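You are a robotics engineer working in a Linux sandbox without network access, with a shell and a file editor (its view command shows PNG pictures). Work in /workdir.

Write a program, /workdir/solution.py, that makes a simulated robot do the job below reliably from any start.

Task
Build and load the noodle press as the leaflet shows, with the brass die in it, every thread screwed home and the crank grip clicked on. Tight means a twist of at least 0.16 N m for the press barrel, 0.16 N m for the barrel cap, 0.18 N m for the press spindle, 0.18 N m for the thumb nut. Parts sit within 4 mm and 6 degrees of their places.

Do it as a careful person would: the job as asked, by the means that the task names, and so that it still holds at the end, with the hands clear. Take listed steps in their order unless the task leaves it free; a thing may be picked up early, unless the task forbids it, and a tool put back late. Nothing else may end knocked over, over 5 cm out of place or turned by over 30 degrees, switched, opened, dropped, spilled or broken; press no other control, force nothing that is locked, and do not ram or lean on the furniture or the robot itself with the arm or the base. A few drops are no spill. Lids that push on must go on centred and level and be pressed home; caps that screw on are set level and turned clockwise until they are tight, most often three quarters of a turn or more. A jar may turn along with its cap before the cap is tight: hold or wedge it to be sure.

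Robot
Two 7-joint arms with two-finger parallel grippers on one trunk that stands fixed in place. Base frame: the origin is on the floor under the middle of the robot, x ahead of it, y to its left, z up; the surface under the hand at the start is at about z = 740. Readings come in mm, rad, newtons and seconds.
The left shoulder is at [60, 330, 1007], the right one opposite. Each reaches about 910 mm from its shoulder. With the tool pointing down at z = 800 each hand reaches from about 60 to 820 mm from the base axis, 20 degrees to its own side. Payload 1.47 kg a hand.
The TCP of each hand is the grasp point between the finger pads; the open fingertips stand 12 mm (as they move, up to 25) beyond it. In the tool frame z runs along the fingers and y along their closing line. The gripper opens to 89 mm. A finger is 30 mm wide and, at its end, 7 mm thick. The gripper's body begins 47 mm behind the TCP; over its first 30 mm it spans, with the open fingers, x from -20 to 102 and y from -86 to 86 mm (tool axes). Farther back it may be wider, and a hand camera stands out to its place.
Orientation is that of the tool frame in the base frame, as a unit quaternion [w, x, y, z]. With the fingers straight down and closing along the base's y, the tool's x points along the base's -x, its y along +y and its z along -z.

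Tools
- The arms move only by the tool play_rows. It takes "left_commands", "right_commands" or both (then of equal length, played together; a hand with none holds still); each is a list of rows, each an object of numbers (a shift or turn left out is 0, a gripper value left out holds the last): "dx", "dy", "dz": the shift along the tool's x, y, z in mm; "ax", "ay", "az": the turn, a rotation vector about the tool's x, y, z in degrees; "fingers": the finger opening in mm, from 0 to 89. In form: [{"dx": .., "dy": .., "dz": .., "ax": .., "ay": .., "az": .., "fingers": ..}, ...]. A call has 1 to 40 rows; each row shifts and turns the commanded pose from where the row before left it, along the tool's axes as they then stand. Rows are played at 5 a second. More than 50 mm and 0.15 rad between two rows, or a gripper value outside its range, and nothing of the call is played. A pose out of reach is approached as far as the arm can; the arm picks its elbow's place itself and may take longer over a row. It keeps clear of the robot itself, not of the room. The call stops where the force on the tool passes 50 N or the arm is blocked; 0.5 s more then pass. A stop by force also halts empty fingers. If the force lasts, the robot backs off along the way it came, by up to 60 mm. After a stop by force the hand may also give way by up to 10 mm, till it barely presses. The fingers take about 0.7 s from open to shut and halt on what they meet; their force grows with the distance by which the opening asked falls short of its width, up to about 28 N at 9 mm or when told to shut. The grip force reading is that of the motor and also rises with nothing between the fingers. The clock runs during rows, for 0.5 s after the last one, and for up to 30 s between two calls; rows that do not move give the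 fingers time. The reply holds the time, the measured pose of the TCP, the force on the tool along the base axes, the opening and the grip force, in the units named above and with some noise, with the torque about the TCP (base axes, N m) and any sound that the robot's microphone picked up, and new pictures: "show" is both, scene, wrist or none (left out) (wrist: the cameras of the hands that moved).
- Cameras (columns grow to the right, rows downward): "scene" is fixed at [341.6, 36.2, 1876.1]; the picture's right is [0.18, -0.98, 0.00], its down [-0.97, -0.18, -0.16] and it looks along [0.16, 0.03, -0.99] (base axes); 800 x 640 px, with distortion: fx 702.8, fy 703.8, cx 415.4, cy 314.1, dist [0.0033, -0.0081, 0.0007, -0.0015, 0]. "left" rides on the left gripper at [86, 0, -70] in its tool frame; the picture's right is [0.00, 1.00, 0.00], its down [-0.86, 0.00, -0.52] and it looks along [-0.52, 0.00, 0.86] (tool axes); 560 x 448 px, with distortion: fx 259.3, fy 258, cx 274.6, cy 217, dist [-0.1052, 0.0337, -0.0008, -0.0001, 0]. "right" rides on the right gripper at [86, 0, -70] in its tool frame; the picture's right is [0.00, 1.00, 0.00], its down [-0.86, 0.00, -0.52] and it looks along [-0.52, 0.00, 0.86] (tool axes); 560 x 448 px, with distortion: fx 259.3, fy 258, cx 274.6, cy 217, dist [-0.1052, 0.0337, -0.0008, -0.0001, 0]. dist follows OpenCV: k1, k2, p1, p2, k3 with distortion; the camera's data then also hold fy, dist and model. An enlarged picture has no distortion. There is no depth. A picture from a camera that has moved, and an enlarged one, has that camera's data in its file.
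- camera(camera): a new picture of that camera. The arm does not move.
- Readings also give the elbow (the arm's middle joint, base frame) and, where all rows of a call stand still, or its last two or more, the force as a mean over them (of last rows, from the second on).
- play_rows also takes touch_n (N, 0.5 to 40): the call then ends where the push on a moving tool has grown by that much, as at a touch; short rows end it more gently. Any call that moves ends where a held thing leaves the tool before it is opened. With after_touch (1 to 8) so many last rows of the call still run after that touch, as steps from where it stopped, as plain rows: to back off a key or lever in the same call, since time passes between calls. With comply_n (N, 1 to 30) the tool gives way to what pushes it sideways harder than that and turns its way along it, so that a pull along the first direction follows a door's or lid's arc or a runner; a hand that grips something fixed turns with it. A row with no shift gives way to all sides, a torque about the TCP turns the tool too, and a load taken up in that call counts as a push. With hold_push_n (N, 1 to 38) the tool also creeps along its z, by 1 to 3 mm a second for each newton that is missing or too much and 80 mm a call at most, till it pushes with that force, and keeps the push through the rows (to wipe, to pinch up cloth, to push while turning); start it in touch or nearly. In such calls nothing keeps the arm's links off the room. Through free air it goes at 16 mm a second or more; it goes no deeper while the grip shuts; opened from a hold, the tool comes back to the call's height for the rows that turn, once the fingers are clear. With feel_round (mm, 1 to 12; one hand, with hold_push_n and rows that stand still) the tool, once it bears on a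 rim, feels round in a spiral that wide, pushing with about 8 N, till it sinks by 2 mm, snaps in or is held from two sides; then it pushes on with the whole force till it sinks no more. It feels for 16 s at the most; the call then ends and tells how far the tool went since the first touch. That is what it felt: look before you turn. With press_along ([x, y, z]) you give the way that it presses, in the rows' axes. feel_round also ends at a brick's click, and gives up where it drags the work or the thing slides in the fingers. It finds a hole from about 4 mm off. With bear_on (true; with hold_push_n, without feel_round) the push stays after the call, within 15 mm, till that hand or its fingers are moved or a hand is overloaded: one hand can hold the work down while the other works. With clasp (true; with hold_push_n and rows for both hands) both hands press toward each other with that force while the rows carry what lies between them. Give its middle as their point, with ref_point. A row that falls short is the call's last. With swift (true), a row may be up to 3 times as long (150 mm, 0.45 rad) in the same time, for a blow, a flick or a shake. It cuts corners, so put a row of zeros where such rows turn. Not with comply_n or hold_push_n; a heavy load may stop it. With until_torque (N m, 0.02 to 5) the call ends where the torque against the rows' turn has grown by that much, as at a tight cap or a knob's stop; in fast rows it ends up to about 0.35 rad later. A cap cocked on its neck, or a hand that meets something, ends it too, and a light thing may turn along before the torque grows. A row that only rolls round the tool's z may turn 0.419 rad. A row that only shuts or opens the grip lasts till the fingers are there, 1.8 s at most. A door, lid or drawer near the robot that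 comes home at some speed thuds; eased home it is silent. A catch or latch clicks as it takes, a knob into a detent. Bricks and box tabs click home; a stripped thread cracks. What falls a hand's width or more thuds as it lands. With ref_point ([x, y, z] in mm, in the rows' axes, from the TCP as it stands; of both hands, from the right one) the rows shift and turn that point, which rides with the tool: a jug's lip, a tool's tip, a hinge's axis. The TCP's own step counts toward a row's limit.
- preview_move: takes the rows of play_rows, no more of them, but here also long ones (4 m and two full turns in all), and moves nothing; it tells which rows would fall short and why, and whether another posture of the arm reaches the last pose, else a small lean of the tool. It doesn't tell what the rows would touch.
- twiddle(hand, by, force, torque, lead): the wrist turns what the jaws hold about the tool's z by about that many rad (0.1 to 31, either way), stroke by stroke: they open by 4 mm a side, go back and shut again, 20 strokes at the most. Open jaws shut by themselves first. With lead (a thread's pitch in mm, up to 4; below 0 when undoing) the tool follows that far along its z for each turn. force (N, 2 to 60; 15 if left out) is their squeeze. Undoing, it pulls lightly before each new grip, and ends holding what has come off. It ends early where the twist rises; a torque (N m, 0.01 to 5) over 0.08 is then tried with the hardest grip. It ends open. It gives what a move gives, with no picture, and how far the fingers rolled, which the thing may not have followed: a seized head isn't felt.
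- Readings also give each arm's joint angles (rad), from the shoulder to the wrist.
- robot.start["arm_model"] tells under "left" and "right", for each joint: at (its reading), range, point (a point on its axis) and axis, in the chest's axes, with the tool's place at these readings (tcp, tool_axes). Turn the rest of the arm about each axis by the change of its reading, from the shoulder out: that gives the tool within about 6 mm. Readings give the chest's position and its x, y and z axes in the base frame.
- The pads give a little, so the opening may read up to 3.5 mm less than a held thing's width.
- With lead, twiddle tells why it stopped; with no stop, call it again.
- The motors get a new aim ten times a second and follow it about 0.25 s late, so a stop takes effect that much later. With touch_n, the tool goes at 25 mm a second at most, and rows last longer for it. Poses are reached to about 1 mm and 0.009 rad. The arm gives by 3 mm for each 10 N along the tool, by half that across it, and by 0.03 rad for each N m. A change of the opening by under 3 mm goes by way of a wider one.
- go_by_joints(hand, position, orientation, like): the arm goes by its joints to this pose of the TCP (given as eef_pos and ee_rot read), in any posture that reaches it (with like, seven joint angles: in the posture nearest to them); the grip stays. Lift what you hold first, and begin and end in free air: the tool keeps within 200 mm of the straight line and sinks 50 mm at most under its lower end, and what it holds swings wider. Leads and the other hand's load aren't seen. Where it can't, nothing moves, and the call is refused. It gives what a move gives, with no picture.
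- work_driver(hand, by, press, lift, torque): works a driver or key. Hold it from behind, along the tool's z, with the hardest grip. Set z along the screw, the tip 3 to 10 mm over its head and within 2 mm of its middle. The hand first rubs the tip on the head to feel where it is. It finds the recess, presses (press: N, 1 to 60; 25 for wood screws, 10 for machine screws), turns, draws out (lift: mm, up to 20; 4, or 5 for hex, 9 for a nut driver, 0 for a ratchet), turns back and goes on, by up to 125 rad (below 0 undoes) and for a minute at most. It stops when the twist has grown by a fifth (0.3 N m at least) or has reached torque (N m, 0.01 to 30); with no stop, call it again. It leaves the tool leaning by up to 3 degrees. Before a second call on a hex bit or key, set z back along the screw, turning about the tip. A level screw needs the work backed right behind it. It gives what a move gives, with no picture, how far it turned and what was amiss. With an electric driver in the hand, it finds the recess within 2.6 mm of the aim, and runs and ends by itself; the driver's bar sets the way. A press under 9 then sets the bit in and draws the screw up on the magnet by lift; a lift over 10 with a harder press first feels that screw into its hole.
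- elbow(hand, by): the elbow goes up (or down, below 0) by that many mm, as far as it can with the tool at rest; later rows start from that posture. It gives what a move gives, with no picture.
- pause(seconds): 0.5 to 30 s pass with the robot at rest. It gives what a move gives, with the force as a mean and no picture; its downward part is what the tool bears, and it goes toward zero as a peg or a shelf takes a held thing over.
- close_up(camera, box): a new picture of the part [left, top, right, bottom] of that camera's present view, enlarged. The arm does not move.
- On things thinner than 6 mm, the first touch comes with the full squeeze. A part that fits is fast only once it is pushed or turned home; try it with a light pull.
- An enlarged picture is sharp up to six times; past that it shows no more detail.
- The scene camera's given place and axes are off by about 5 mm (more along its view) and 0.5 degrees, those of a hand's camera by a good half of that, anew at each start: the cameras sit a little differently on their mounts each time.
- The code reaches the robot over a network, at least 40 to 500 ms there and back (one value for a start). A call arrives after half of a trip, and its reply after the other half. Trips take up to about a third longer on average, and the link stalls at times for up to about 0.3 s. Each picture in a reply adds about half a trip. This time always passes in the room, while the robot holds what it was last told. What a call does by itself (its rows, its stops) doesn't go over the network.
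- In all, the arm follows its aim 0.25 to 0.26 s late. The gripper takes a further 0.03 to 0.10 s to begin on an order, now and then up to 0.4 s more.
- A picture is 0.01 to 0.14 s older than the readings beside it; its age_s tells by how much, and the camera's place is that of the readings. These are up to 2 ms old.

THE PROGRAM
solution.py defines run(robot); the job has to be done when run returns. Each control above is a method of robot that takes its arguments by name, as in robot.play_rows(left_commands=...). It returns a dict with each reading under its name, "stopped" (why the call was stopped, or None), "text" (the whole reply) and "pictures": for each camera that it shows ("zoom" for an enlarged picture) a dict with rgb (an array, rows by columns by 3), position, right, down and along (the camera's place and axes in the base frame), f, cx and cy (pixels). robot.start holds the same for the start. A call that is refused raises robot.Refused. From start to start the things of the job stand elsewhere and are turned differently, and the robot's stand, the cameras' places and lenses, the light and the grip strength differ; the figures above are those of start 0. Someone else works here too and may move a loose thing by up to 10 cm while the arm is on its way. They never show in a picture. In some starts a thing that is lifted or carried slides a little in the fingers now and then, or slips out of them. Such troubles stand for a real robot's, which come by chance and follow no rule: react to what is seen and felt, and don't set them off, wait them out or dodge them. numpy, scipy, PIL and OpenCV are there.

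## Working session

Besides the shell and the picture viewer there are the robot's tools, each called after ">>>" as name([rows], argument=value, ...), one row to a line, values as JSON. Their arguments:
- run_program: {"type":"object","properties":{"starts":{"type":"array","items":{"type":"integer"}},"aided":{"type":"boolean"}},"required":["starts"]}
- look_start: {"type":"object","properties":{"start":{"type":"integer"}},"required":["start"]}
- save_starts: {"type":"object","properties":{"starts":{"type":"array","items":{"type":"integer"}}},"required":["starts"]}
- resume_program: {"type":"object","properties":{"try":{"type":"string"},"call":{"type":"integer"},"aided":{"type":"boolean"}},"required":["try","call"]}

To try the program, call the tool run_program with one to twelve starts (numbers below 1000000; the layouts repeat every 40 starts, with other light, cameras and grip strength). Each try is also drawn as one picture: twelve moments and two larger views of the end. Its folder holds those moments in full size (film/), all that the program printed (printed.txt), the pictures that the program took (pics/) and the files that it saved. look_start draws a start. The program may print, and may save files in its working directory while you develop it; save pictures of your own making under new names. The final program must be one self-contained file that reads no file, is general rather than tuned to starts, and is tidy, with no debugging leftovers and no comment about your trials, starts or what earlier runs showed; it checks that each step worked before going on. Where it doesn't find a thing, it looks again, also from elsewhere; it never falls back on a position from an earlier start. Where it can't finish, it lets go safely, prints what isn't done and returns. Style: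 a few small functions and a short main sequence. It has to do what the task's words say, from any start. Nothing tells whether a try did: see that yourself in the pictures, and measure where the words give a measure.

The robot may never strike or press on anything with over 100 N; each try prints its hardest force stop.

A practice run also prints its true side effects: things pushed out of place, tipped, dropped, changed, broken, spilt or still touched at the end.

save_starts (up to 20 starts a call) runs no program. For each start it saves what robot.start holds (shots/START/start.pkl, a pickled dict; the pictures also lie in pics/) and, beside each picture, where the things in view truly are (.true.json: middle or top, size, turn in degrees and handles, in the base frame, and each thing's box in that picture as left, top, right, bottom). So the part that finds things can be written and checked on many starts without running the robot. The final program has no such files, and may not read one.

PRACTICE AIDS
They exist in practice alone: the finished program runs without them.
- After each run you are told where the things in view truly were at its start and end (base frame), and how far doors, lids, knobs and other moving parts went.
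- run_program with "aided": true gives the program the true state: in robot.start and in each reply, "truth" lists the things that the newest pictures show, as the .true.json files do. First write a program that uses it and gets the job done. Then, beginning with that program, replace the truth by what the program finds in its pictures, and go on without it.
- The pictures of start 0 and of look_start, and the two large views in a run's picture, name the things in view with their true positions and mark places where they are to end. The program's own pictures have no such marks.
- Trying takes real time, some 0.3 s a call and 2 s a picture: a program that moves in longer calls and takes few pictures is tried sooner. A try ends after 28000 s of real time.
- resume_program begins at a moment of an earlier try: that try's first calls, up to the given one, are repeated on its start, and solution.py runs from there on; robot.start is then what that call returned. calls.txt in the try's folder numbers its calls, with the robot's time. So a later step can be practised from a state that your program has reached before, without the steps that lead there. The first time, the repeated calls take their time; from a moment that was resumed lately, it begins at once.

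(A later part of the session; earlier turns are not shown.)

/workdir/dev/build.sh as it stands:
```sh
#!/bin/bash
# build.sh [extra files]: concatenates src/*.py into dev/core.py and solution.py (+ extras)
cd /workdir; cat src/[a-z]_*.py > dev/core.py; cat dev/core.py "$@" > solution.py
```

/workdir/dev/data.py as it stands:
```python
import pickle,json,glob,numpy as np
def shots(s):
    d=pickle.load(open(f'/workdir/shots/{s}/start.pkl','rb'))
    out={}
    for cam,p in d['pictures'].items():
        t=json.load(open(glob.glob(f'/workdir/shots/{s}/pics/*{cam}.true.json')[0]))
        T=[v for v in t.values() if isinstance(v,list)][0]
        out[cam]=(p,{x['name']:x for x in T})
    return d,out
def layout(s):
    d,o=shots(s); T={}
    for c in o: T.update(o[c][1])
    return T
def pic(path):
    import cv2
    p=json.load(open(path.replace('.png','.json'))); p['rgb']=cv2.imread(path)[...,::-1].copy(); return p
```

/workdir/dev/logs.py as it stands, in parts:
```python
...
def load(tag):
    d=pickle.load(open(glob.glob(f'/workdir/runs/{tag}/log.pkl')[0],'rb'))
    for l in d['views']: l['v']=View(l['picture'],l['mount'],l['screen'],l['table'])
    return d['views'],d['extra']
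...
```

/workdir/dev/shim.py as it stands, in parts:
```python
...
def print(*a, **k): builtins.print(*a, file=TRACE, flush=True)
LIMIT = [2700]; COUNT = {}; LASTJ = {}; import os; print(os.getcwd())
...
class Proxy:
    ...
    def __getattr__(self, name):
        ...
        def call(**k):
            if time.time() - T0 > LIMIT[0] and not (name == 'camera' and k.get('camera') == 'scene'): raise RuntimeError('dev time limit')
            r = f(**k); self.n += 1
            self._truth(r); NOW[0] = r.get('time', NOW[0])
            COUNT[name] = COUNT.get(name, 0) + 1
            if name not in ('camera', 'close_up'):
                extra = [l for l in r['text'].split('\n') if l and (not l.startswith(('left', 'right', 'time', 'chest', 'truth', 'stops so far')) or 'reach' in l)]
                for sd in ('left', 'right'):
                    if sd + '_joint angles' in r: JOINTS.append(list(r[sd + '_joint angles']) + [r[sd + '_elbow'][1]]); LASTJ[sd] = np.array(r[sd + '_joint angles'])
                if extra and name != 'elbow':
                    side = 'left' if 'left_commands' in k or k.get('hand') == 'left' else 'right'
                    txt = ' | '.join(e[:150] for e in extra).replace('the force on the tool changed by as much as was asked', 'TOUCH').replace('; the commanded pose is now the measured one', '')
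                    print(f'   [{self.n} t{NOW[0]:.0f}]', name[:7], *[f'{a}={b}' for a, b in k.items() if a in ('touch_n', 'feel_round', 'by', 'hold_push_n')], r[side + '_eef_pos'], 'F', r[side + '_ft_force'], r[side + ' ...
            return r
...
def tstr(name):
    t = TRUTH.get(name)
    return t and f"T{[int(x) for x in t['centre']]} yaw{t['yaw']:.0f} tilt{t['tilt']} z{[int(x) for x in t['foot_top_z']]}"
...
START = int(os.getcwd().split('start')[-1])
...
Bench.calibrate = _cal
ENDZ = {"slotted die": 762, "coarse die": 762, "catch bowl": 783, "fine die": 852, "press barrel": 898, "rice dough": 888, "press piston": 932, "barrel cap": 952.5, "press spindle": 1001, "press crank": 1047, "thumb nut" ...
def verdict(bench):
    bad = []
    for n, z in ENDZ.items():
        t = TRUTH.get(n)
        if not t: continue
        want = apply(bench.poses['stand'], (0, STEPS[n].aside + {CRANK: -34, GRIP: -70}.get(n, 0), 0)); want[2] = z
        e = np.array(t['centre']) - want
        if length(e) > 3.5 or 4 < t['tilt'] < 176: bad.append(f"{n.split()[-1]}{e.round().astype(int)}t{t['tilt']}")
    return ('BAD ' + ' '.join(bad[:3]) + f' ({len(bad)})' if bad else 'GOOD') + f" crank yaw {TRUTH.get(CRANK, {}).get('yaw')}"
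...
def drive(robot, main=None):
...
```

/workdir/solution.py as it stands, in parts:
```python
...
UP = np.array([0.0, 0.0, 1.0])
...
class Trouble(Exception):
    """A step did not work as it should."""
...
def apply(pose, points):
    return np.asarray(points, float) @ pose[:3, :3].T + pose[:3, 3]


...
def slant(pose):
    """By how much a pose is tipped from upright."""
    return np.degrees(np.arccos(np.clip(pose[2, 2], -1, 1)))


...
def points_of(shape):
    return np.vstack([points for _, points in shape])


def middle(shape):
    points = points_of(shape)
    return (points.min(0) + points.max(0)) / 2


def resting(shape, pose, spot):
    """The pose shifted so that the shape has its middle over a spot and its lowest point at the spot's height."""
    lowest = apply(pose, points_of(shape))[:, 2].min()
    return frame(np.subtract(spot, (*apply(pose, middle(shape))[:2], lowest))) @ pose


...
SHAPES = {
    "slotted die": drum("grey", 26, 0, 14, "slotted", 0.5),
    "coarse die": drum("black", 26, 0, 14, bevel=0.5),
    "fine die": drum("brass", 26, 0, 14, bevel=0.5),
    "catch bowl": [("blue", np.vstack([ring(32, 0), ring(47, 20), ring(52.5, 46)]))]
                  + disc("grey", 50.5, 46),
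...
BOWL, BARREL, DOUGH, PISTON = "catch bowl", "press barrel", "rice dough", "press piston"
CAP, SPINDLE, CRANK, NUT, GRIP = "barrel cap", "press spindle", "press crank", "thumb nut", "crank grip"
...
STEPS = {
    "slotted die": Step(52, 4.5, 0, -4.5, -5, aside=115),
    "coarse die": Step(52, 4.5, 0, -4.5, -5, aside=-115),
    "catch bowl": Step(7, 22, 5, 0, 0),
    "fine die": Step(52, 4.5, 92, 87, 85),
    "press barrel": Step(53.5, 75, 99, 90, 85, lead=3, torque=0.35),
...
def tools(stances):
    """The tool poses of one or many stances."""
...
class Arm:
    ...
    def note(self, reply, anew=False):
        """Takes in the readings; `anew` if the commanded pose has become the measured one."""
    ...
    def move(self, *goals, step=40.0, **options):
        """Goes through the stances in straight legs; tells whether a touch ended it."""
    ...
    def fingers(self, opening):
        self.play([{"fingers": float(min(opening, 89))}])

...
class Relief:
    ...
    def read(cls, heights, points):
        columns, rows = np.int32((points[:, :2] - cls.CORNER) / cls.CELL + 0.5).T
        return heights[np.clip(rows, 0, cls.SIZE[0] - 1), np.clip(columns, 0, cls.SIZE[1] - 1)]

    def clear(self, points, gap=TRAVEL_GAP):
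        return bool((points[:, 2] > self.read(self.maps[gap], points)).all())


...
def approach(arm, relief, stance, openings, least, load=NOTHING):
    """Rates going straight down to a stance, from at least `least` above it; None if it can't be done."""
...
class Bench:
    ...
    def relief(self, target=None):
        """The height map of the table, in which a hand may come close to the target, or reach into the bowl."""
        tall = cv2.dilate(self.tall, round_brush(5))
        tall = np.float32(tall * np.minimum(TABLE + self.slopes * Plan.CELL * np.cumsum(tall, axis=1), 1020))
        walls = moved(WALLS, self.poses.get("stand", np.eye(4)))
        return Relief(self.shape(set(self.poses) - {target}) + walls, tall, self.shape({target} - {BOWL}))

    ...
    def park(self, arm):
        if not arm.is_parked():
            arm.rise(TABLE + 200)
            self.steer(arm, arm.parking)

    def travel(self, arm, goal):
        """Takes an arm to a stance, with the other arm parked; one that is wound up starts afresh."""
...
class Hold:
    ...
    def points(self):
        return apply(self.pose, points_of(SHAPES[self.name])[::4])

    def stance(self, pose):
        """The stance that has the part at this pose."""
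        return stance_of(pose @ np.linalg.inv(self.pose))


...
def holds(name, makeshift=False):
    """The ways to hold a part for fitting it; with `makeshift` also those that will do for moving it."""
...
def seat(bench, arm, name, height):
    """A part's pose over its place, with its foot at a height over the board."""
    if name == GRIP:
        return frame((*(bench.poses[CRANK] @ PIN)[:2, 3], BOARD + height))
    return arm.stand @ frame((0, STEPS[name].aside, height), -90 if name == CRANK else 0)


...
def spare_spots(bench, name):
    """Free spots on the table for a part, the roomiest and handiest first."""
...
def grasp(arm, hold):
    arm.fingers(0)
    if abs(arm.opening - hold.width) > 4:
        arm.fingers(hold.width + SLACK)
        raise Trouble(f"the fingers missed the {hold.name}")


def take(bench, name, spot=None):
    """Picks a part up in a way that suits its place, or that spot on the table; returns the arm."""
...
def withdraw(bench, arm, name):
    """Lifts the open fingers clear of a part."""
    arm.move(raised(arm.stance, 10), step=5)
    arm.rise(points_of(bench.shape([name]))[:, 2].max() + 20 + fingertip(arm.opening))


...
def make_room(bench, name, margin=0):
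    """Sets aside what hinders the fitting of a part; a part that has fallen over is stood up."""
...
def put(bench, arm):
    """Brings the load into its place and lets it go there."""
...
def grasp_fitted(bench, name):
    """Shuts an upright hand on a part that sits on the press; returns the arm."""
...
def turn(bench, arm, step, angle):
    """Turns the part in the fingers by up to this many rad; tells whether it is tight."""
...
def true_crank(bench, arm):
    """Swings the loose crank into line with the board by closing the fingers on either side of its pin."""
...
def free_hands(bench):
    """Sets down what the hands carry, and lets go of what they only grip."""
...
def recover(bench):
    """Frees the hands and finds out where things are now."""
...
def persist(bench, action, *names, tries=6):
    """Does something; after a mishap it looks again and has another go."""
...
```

```bash
cd /workdir; for t in 43 45 49 54 55 57 59; do echo == $t; grep -A14 -E "^screw.*thumb nut" runs/029_start$t/trace.txt | cut -c1-330 | grep -E "twiddle|true_crank|see|play_ro"; done 2>&1 | head -60; sort -k2,4 /tmp/f0 | grep "^4" 
```

```text
== 43
   [530 t1220] twiddle by=30.0 [515.2, -100.1, 1072.1] F [-0.1, 0.7, -0.9] 42.0 fingers rolled: 18.5 | strokes: 7
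   [531 t1269] twiddle by=11.712385965949352 [514.8, -100.5, 1070.0] F [-0.6, -0.2, 0.5] 42.0 fingers rolled: 11.711 | strokes: 5
true_crank t1272 r2220 #533 right [ 515. -100. 1105.  -81.   -0.    1.]
   [564 t1354] twiddle by=30.0 [515.3, -100.5, 1069.3] F [0.2, 0.2, -0.4] 43.4 fingers rolled: 8.081 | strokes: 5 | stopped: the twist at the wrist rose to the torque asked for
 see#61 t1360 is_home thumb nut q0.36 mid[ 514.7  -99.9 1047.5] yaw0 change[0.4 0. ] T[515, -100, 1048] yaw117 tilt0 z[1040, 1055]
 see#62 t1360 find_crank press crank q0.43 mid[ 518.4 -133.4 1047.5] yaw-84 change[0.8 0.3 5.6] T[519, -134, 1047] yaw-84 tilt0 z[1028, 1067]
 see#64 t1375 take crank grip q0.46 mid[ 635.3 -251.5  791. ] yaw67 change[ 0.1 -0. ] T[636, -251, 791] yaw-111 tilt0 z[770, 812]
 see#65 t1397 find_crank press crank q0.47 mid[ 518.6 -133.6 1047.5] yaw-84 change[ 0.  -0.3  0.2] T[519, -134, 1047] yaw-84 tilt0 z[1028, 1067]
 see#66 t1397 check_load crank grip q0.37 mid[ 521.9 -168.5 1103.4] yaw30 change[1.9] T[522, -168, 1105] yaw-88 tilt0 z[1084, 1126]
   [599 t1411] play_ro touch_n=4 [521.1, -170.0, 1085.5] F [1.0, -0.3, 0.0] 22.9 heard: snap | stopped in row 33 (right hand): TOUCH; the commanded pose now lies on the row's line, as far along as 
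== 45
   [516 t1264] twiddle by=30.0 [514.7, -50.4, 1073.2] F [-0.6, -0.1, 0.6] 42.0 fingers rolled: 18.326 | strokes: 7
   [517 t1313] twiddle by=11.886385965949351 [515.2, -49.6, 1071.4] F [0.1, 0.2, 0.3] 42.0 fingers rolled: 11.886 | strokes: 5
true_crank t1316 r2303 #519 right [ 515.  -50. 1107.  -81.    1.   -0.]
   [534 t1384] twiddle by=30.0 [515.4, -50.9, 1070.2] F [0.8, -0.4, -0.1] 45.4 fingers rolled: 8.308 | strokes: 5 | stopped: the twist at the wrist rose to the torque asked for
 see#59 t1392 is_home thumb nut q0.36 mid[ 514.4  -50.6 1047.5] yaw0 change[ 0.7 -0.2] T[515, -50, 1048] yaw-66 tilt0 z[1040, 1055]
 see#60 t1392 find_crank press crank q0.43 mid[ 509.8  -84.1 1047.5] yaw-98 change[ 1.  -0.2 -8.3] T[510, -83, 1047] yaw-98 tilt0 z[1028, 1067]
 see#62 t1407 take crank grip q0.44 mid[ 711.3 -205.7  791. ] yaw97 change[-0.7  0. ] T[712, -205, 791] yaw-82 tilt0 z[770, 812]
 see#63 t1426 find_crank press crank q0.48 mid[ 509.6  -84.2 1047.5] yaw-99 change[-0.  -0.1 -0.3] T[510, -83, 1047] yaw-98 tilt0 z[1028, 1067]
 see#64 t1426 check_load crank grip q0.35 mid[ 505.2 -120.4 1104.2] yaw30 change[2.9] T[506, -120, 1105] yaw-59 tilt1 z[1084, 1126]
   [566 t1440] play_ro touch_n=4 [504.1, -119.6, 1085.2] F [-0.6, -0.1, 3.1] 22.8 heard: snap
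== 49
   [603 t1351] twiddle by=30.0 [514.8, 0.0, 1073.5] F [0.0, -0.5, -0.8] 42.1 fingers rolled: 18.85 | strokes: 7
   [604 t1400] twiddle by=11.36238596594935 [515.1, -0.0, 1070.4] F [-0.9, -1.1, 0.1] 42.1 fingers rolled: 11.362 | strokes: 5
true_crank t1402 r2557 #606 right [ 515.    0. 1107.  -51.    1.   -0.]
   [632 t1485] twiddle by=30.0 [515.0, 0.5, 1069.2] F [-1.4, 0.8, 0.7] 44.9 fingers rolled: 8.203 | strokes: 5 | stopped: the twist at the wrist rose to the torque asked for
 see#80 t1491 is_home thumb nut q0.37 mid[ 514.3   -0.6 1047.5] yaw-0 change[-0.2 -0.1] T[515, 0, 1048] yaw15 tilt0 z[1040, 1055]
 see#81 t1491 find_crank press crank q0.41 mid[ 516.6  -34.1 1047.5] yaw-87 change[-1.1  0.3  3.4] T[517, -34, 1047] yaw-87 tilt0 z[1028, 1067]
 see#83 t1514 take crank grip q0.43 mid[ 626.6 -227.1  791. ] yaw98 change[-1.1  1. ] T[626, -227, 791] yaw-82 tilt0 z[770, 812]
 see#84 t1534 find_crank press crank q0.48 mid[ 517.2  -34.2 1047.5] yaw-86 change[ 0.  -0.2  1. ] T[517, -34, 1047] yaw-87 tilt0 z[1028, 1067]
 see#85 t1534 check_load crank grip q0.32 mid[ 518.5  -70.  1106.8] yaw15 change[4.8] T[518, -70, 1107] yaw-76 tilt0 z[1086, 1128]
== 54
   [540 t1211] twiddle by=30.0 [515.7, -49.5, 1074.6] F [0.2, 0.7, 0.2] 43.1 fingers rolled: 18.326 | strokes: 7
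   [541 t1260] twiddle by=11.886385965949351 [515.0, -50.0, 1073.3] F [-0.2, 0.3, -0.4] 42.3 fingers rolled: 11.886 | strokes: 5
true_crank t1263 r2267 #543 right [ 515.  -50. 1107.  -81.    0.   -0.]
   [569 t1338] twiddle by=30.0 [515.2, -50.0, 1069.6] F [0.8, 0.7, -0.4] 45.4 fingers rolled: 7.837 | strokes: 5 | stopped: the twist at the wrist rose to the torque asked for
 see#73 t1344 is_home thumb nut q0.37 mid[ 515.6  -50.2 1047.5] yaw-0 change[ 0.5 -0.5] T[515, -50, 1048] yaw-51 tilt0 z[1040, 1055]
 see#74 t1344 find_crank press crank q0.44 mid[ 515.1  -83.8 1047.5] yaw-91 change[ 0.8 -0.1 -1.2] T[515, -84, 1047] yaw-91 tilt0 z[1028, 1067]
 see#76 t1358 take crank grip q0.37 mid[ 629.2 -221.2  791. ] yaw78 change[-0.7  0.6] T[629, -221, 791] yaw-102 tilt0 z[770, 812]
 see#77 t1373 find_crank press crank q0.49 mid[ 515.   -83.7 1047.5] yaw-91 change[-0.  0. -0.] T[515, -84, 1047] yaw-91 tilt0 z[1028, 1067]
 see#78 t1373 check_load crank grip q0.34 mid[ 514.6 -119.6 1104.4] yaw30 change[2.9] T[514, -120, 1105] yaw-90 tilt0 z[1084, 1126]
   [603 t1387] play_ro touch_n=4 [514.3, -119.6, 1085.6] F [0.3, 1.8, -0.2] 22.8 heard: snap | stopped in row 33 (right hand): TOUCH; the commanded pose now lies on the row's line, as far along as 
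== 55
   [515 t1141] twiddle by=30.0 [564.3, -0.9, 1071.2] F [0.1, 0.8, 0.0] 41.7 fingers rolled: 18.326 | strokes: 7
   [516 t1189] twiddle by=11.886385965949351 [565.0, 0.6, 1068.9] F [0.4, 0.1, 0.0] 41.7 fingers rolled: 11.886 | strokes: 5
true_crank t1192 r2160 #518 right [ 565.    1. 1107.  -82.    1.    1.]
   [546 t1274] twiddle by=30.0 [564.3, 0.4, 1069.9] F [1.2, 0.9, -0.2] 45.3 fingers rolled: 8.011 | strokes: 5 | stopped: the twist at the wrist rose to the torque asked for
 see#59 t1281 is_home thumb nut q0.35 mid[ 564.9    0.3 1047.5] yaw0 change[ 0.3 -0.1] T[565, 0, 1048] yaw170 tilt0 z[1040, 1055]
 see#60 t1281 find_crank press crank q0.43 mid[ 566.   -33.4 1047.5] yaw-89 change[0.4 0.7 1.7] T[566, -34, 1047] yaw-89 tilt0 z[1028, 1067]
 see#62 t1295 take crank grip q0.51 mid[ 657.7 -229.1  791. ] yaw65 change[0.5 0. ] T[658, -229, 791] yaw-114 tilt0 z[770, 812]
 see#63 t1314 find_crank press crank q0.51 mid[ 566.2  -33.5 1047.5] yaw-88 change[ 0.  -0.1  0.4] T[566, -34, 1047] yaw-89 tilt0 z[1028, 1067]
 see#64 t1314 check_load crank grip q0.53 mid[ 566.4  -68.9 1103.7] yaw30 change[2.1] T[566, -69, 1105] yaw-88 tilt0 z[1084, 1126]
   [582 t1331] play_ro touch_n=4 [567.1, -69.5, 1085.0] F [0.3, 0.0, 0.7] 22.9 heard: snap | stopped in row 33 (right hand): TOUCH; the commanded pose now lies on the row's line, as far along as 
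== 57
   [503 t1104] twiddle by=30.0 [515.5, 50.0, 1070.3] F [0.6, 0.0, -0.9] 44.4 fingers rolled: 19.199 | strokes: 7
   [504 t1152] twiddle by=11.01338596594935 [515.0, 50.0, 1067.7] F [0.9, 0.1, 0.6] 43.9 fingers rolled: 11.013 | strokes: 5
true_crank t1155 r2080 #506 left [ 515.   50. 1106.  -96.    0.   -0.]
   [531 t1226] twiddle by=30.0 [515.2, 49.9, 1068.6] F [0.0, 0.2, 0.3] 45.4 fingers rolled: 8.011 | strokes: 5 | stopped: the twist at the wrist rose to the torque asked for
 see#59 t1233 is_home thumb nut q0.38 mid[ 514.4   49.7 1047.5] yaw-0 change[-0.1 -0.2] T[515, 50, 1048] yaw65 tilt0 z[1040, 1055]
4 barrel cap 148 [ 731. -429.] right pick [ 72. -29.  -9.] place [ 325. -111.  775.  -30.   65.    0.] slant 55 low 0  18
4 barrel cap 180 [ 357. -260.] left pick [-42.  60.   0.] place [ 328. -132.  820. -135.  -65.    0.] slant 55 low 45  29
4 crank grip 90 [609. 420.] left pick [-69. -30.   0.] place [ 365. -101.  773.  -75.   60.    0.] slant 0 low 0  13
4 press barrel 95 [383.   3.] left pick [-76. -35.   0.] place [ 328. -138.  803.  -45.   60.    0.] slant 0 low 0  28
4 press crank -100 [464. 304.] left pick [ 0. 10.  0.] place [ 329. -182.  785. -135.  -45.    0.] slant 45 low 0  5
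4 press crank 100 [ 503. -293.] right pick [ 80. -10.   0.] place [ 315. -111.  782.  -30.   62.    0.] slant 28 low 0  9
4 press piston 128 [ 347. -216.] right pick [-10. -38.   0.] place [ 320. -108.  766.  -30.   62.    0.] slant 28 low 0  27
4 press spindle 84 [686. 377.] left pick [-29.  -9.   0.] place [ 367. -108.  818.  -75.   62.    0.] slant 13 low 0  18
4 rice dough 90 [346. 439.] left pick [-18. -30.   0.] place [ 336. -106.  777.  -75.   60.    0.] slant 0 low 0  32
4 thumb nut 90 [611. 311.] left pick [ 33. -15.   0.] place [ 332. -106.  770.  -60.   45.    0.] slant 30 low 0  31
```

```bash
cd /workdir; cat > dev/x5.py <<'EOF'
# lab: crank yaw experiments and toppled parts
def keep(names):
    for n in list(STEPS):
        if n not in names: del STEPS[n]
def yaw_log(bench, arm, what):
    TRUTH.pop(CRANK, None); bench.robot.camera(camera=arm.side)
    if CRANK not in TRUTH: bench.robot.camera(camera='scene')
    print('YAW', what, f'turned {bench.turned:.1f}', tstr(CRANK), 'spindle', tstr(SPINDLE))
def crank_lab(bench):
    keep(["fine die", BARREL, CAP, SPINDLE, CRANK, NUT])
    persist(bench, get_ready)
    for n in list(STEPS)[:-1]:
        if n == BARREL: persist(bench, look_ahead, list(STEPS)[2:])
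        persist(bench, fit, n)
    def putnut(bench): make_room(bench, NUT); put(bench, take(bench, NUT))
    persist(bench, putnut); step = STEPS[NUT]
    arm = grasp_fitted(bench, NUT); yaw_log(bench, arm, 'start')
    turn(bench, arm, step, 30); yaw_log(bench, arm, 'run')
    def true(arm):
        withdraw(bench, arm, NUT); true_crank(bench, arm); yaw_log(bench, arm, 'trued')
        bench.poses[NUT] = seat(bench, arm, NUT, step.seat + (38.2 - bench.turned) * 0.2)
        arm = grasp_fitted(bench, NUT); yaw_log(bench, arm, 'grasped'); return arm
    for cycle in range(6):
        arm = true(arm)
        if cycle == 0:
            for by in (2, 2, 2.5): turn(bench, arm, step, by); yaw_log(bench, arm, 'step')
            arm = true(arm)
        print('tight', turn(bench, arm, step, 20)); yaw_log(bench, arm, 'END')
        grasp(arm, holds(NUT)[0]); turn(bench, arm, step, -8); yaw_log(bench, arm, 'undone')
        grasp(arm, holds(NUT)[0]); turn(bench, arm, step, 8 - (1.2, 2.2, 0.8)[cycle % 3]); yaw_log(bench, arm, 'again')
def topple(bench, name, tilt, height):
    spot = spare_spots(bench, name)[0]; arm = take(bench, name, spot); relief = bench.relief()
    spots = [s + (random.uniform(0, 100), 0, 0) for s in spare_spots(bench, name)]; random.shuffle(spots)
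    for s in spots + [spot]:
        for yaw in random.sample(list(range(-90, 91, 15)), 13):
            pose = resting(SHAPES[name], tools((0, 0, 0, yaw, tilt, 0)) @ arm.load.pose, s + height * UP)
            a = approach(arm, relief, arm.load.stance(pose), (arm.load.width + 14,), 30, arm.load.points())
            if a and relief.clear(apply(pose, points_of(SHAPES[name])) + UP, 12):
                bench.travel(arm, a.hover); arm.move(a.stance, step=15); w = arm.load.width; arm.load = None
                arm.fingers(w + 20); arm.note(arm.robot.play_rows(**{arm.side + '_commands': [{}]}), anew=True); arm.move(a.hover); print('DROPPED', name, 'slant', slant(pose).round(), s.round()); return
    raise Trouble('no drop place')
def fall_lab(names):
    def main(bench):
        persist(bench, get_ready)
        for name, tilt, height in names:
            persist(bench, topple, name, tilt, height); bench.busy = name
            try:
                def first_look(bench): recover(bench); print('LIES', name, tstr(name), 'thinks', apply(bench.poses[name], middle(SHAPES[name])).round(), slant(bench.poses[name]).round())
                first_look(bench)
                persist(bench, make_room, name, tries=4)
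                for arm in bench.arms: bench.park(arm)
                bench.robot.camera(camera='scene'); print('RESULT', name, tstr(name), 'thinks', apply(bench.poses[name], middle(SHAPES[name])).round(), slant(bench.poses[name]).round())
            except Trouble as t:
                print('RESULT FAILED', name, t, tstr(name)); free_hands(bench)
                if name not in bench.poses: return
    return main
def spindle_lab(bench):
    keep(["fine die", BARREL, CAP, SPINDLE])
    persist(bench, get_ready)
    for n in list(STEPS)[:-1]: persist(bench, fit, n)
    persist(bench, topple, SPINDLE, 30, 30); bench.busy = SPINDLE; recover(bench); print('LIES', tstr(SPINDLE))
    persist(bench, fit, SPINDLE); print('RESULT', tstr(SPINDLE))
LAB = {41: crank_lab, 43: crank_lab, 57: crank_lab, 45: spindle_lab, 46: spindle_lab,
       44: fall_lab([(BARREL, 60, 20), (NUT, 62, 40), (CAP, 62, 120), (BARREL, 45, 60)]),
       48: fall_lab([(DOUGH, 60, 20), (CRANK, 62, 60), (PISTON, 62, 60), (DOUGH, 45, 60)]),
       49: fall_lab([(GRIP, 60, 20), (CAP, 62, 200), (BARREL, 60, 20), (CRANK, -45, 80)]),
       51: fall_lab([(PISTON, 62, 120), (GRIP, 30, 60), (DOUGH, 60, 20), ("fine die", 62, 60)]),
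       53: fall_lab([(CAP, 62, 70), (CRANK, 62, 150), (NUT, 62, 10), (PISTON, 62, 200)]),
       56: fall_lab([(CRANK, 62, 100), (BARREL, 30, 100), (GRIP, 10, 100), (CAP, 62, 160)]),
       58: fall_lab([(NUT, 62, 100), (PISTON, 62, 20), (CAP, -45, 150), (GRIP, 45, 10)])}
def run(robot):
    LIMIT[0] = 3000; random.seed(START); drive(robot, LAB[START])
EOF
bash dev/build.sh dev/shim.py dev/x5.py; python -c "import ast;ast.parse(open('solution.py').read())"; cd dev; export OMP_NUM_THREADS=1; (python tplan.py "range(0,20)" > /tmp/p0 2>&1 &) ; sleep 45; cat /tmp/p0
```

```text
(no output)
```

```bash
cd /workdir; sed -i 's/        if not t: continue/        if not t or n not in STEPS: continue/' dev/shim.py; bash dev/build.sh dev/shim.py dev/x5.py; cat /tmp/p0
```

```text
0 [515.  50.] 51 die l15/21+24 NOWAY3|die l-15/22+25 NOWAY3|bowl r0/33+35 NOWAY3|die l0/13+14 NOWAY3|barr l0/14+15 NOWAY3|doug l0/14+16 NOWAY3|pist r0/13+15 NOWAY3|cap r45/34+34 NOWAY3|spin l0/16+17 NOWAY3|cran r0/14+24 NOWAY3|nut l15/24+22 NOWAY3|grip r15/22+25 NOWAY3
```

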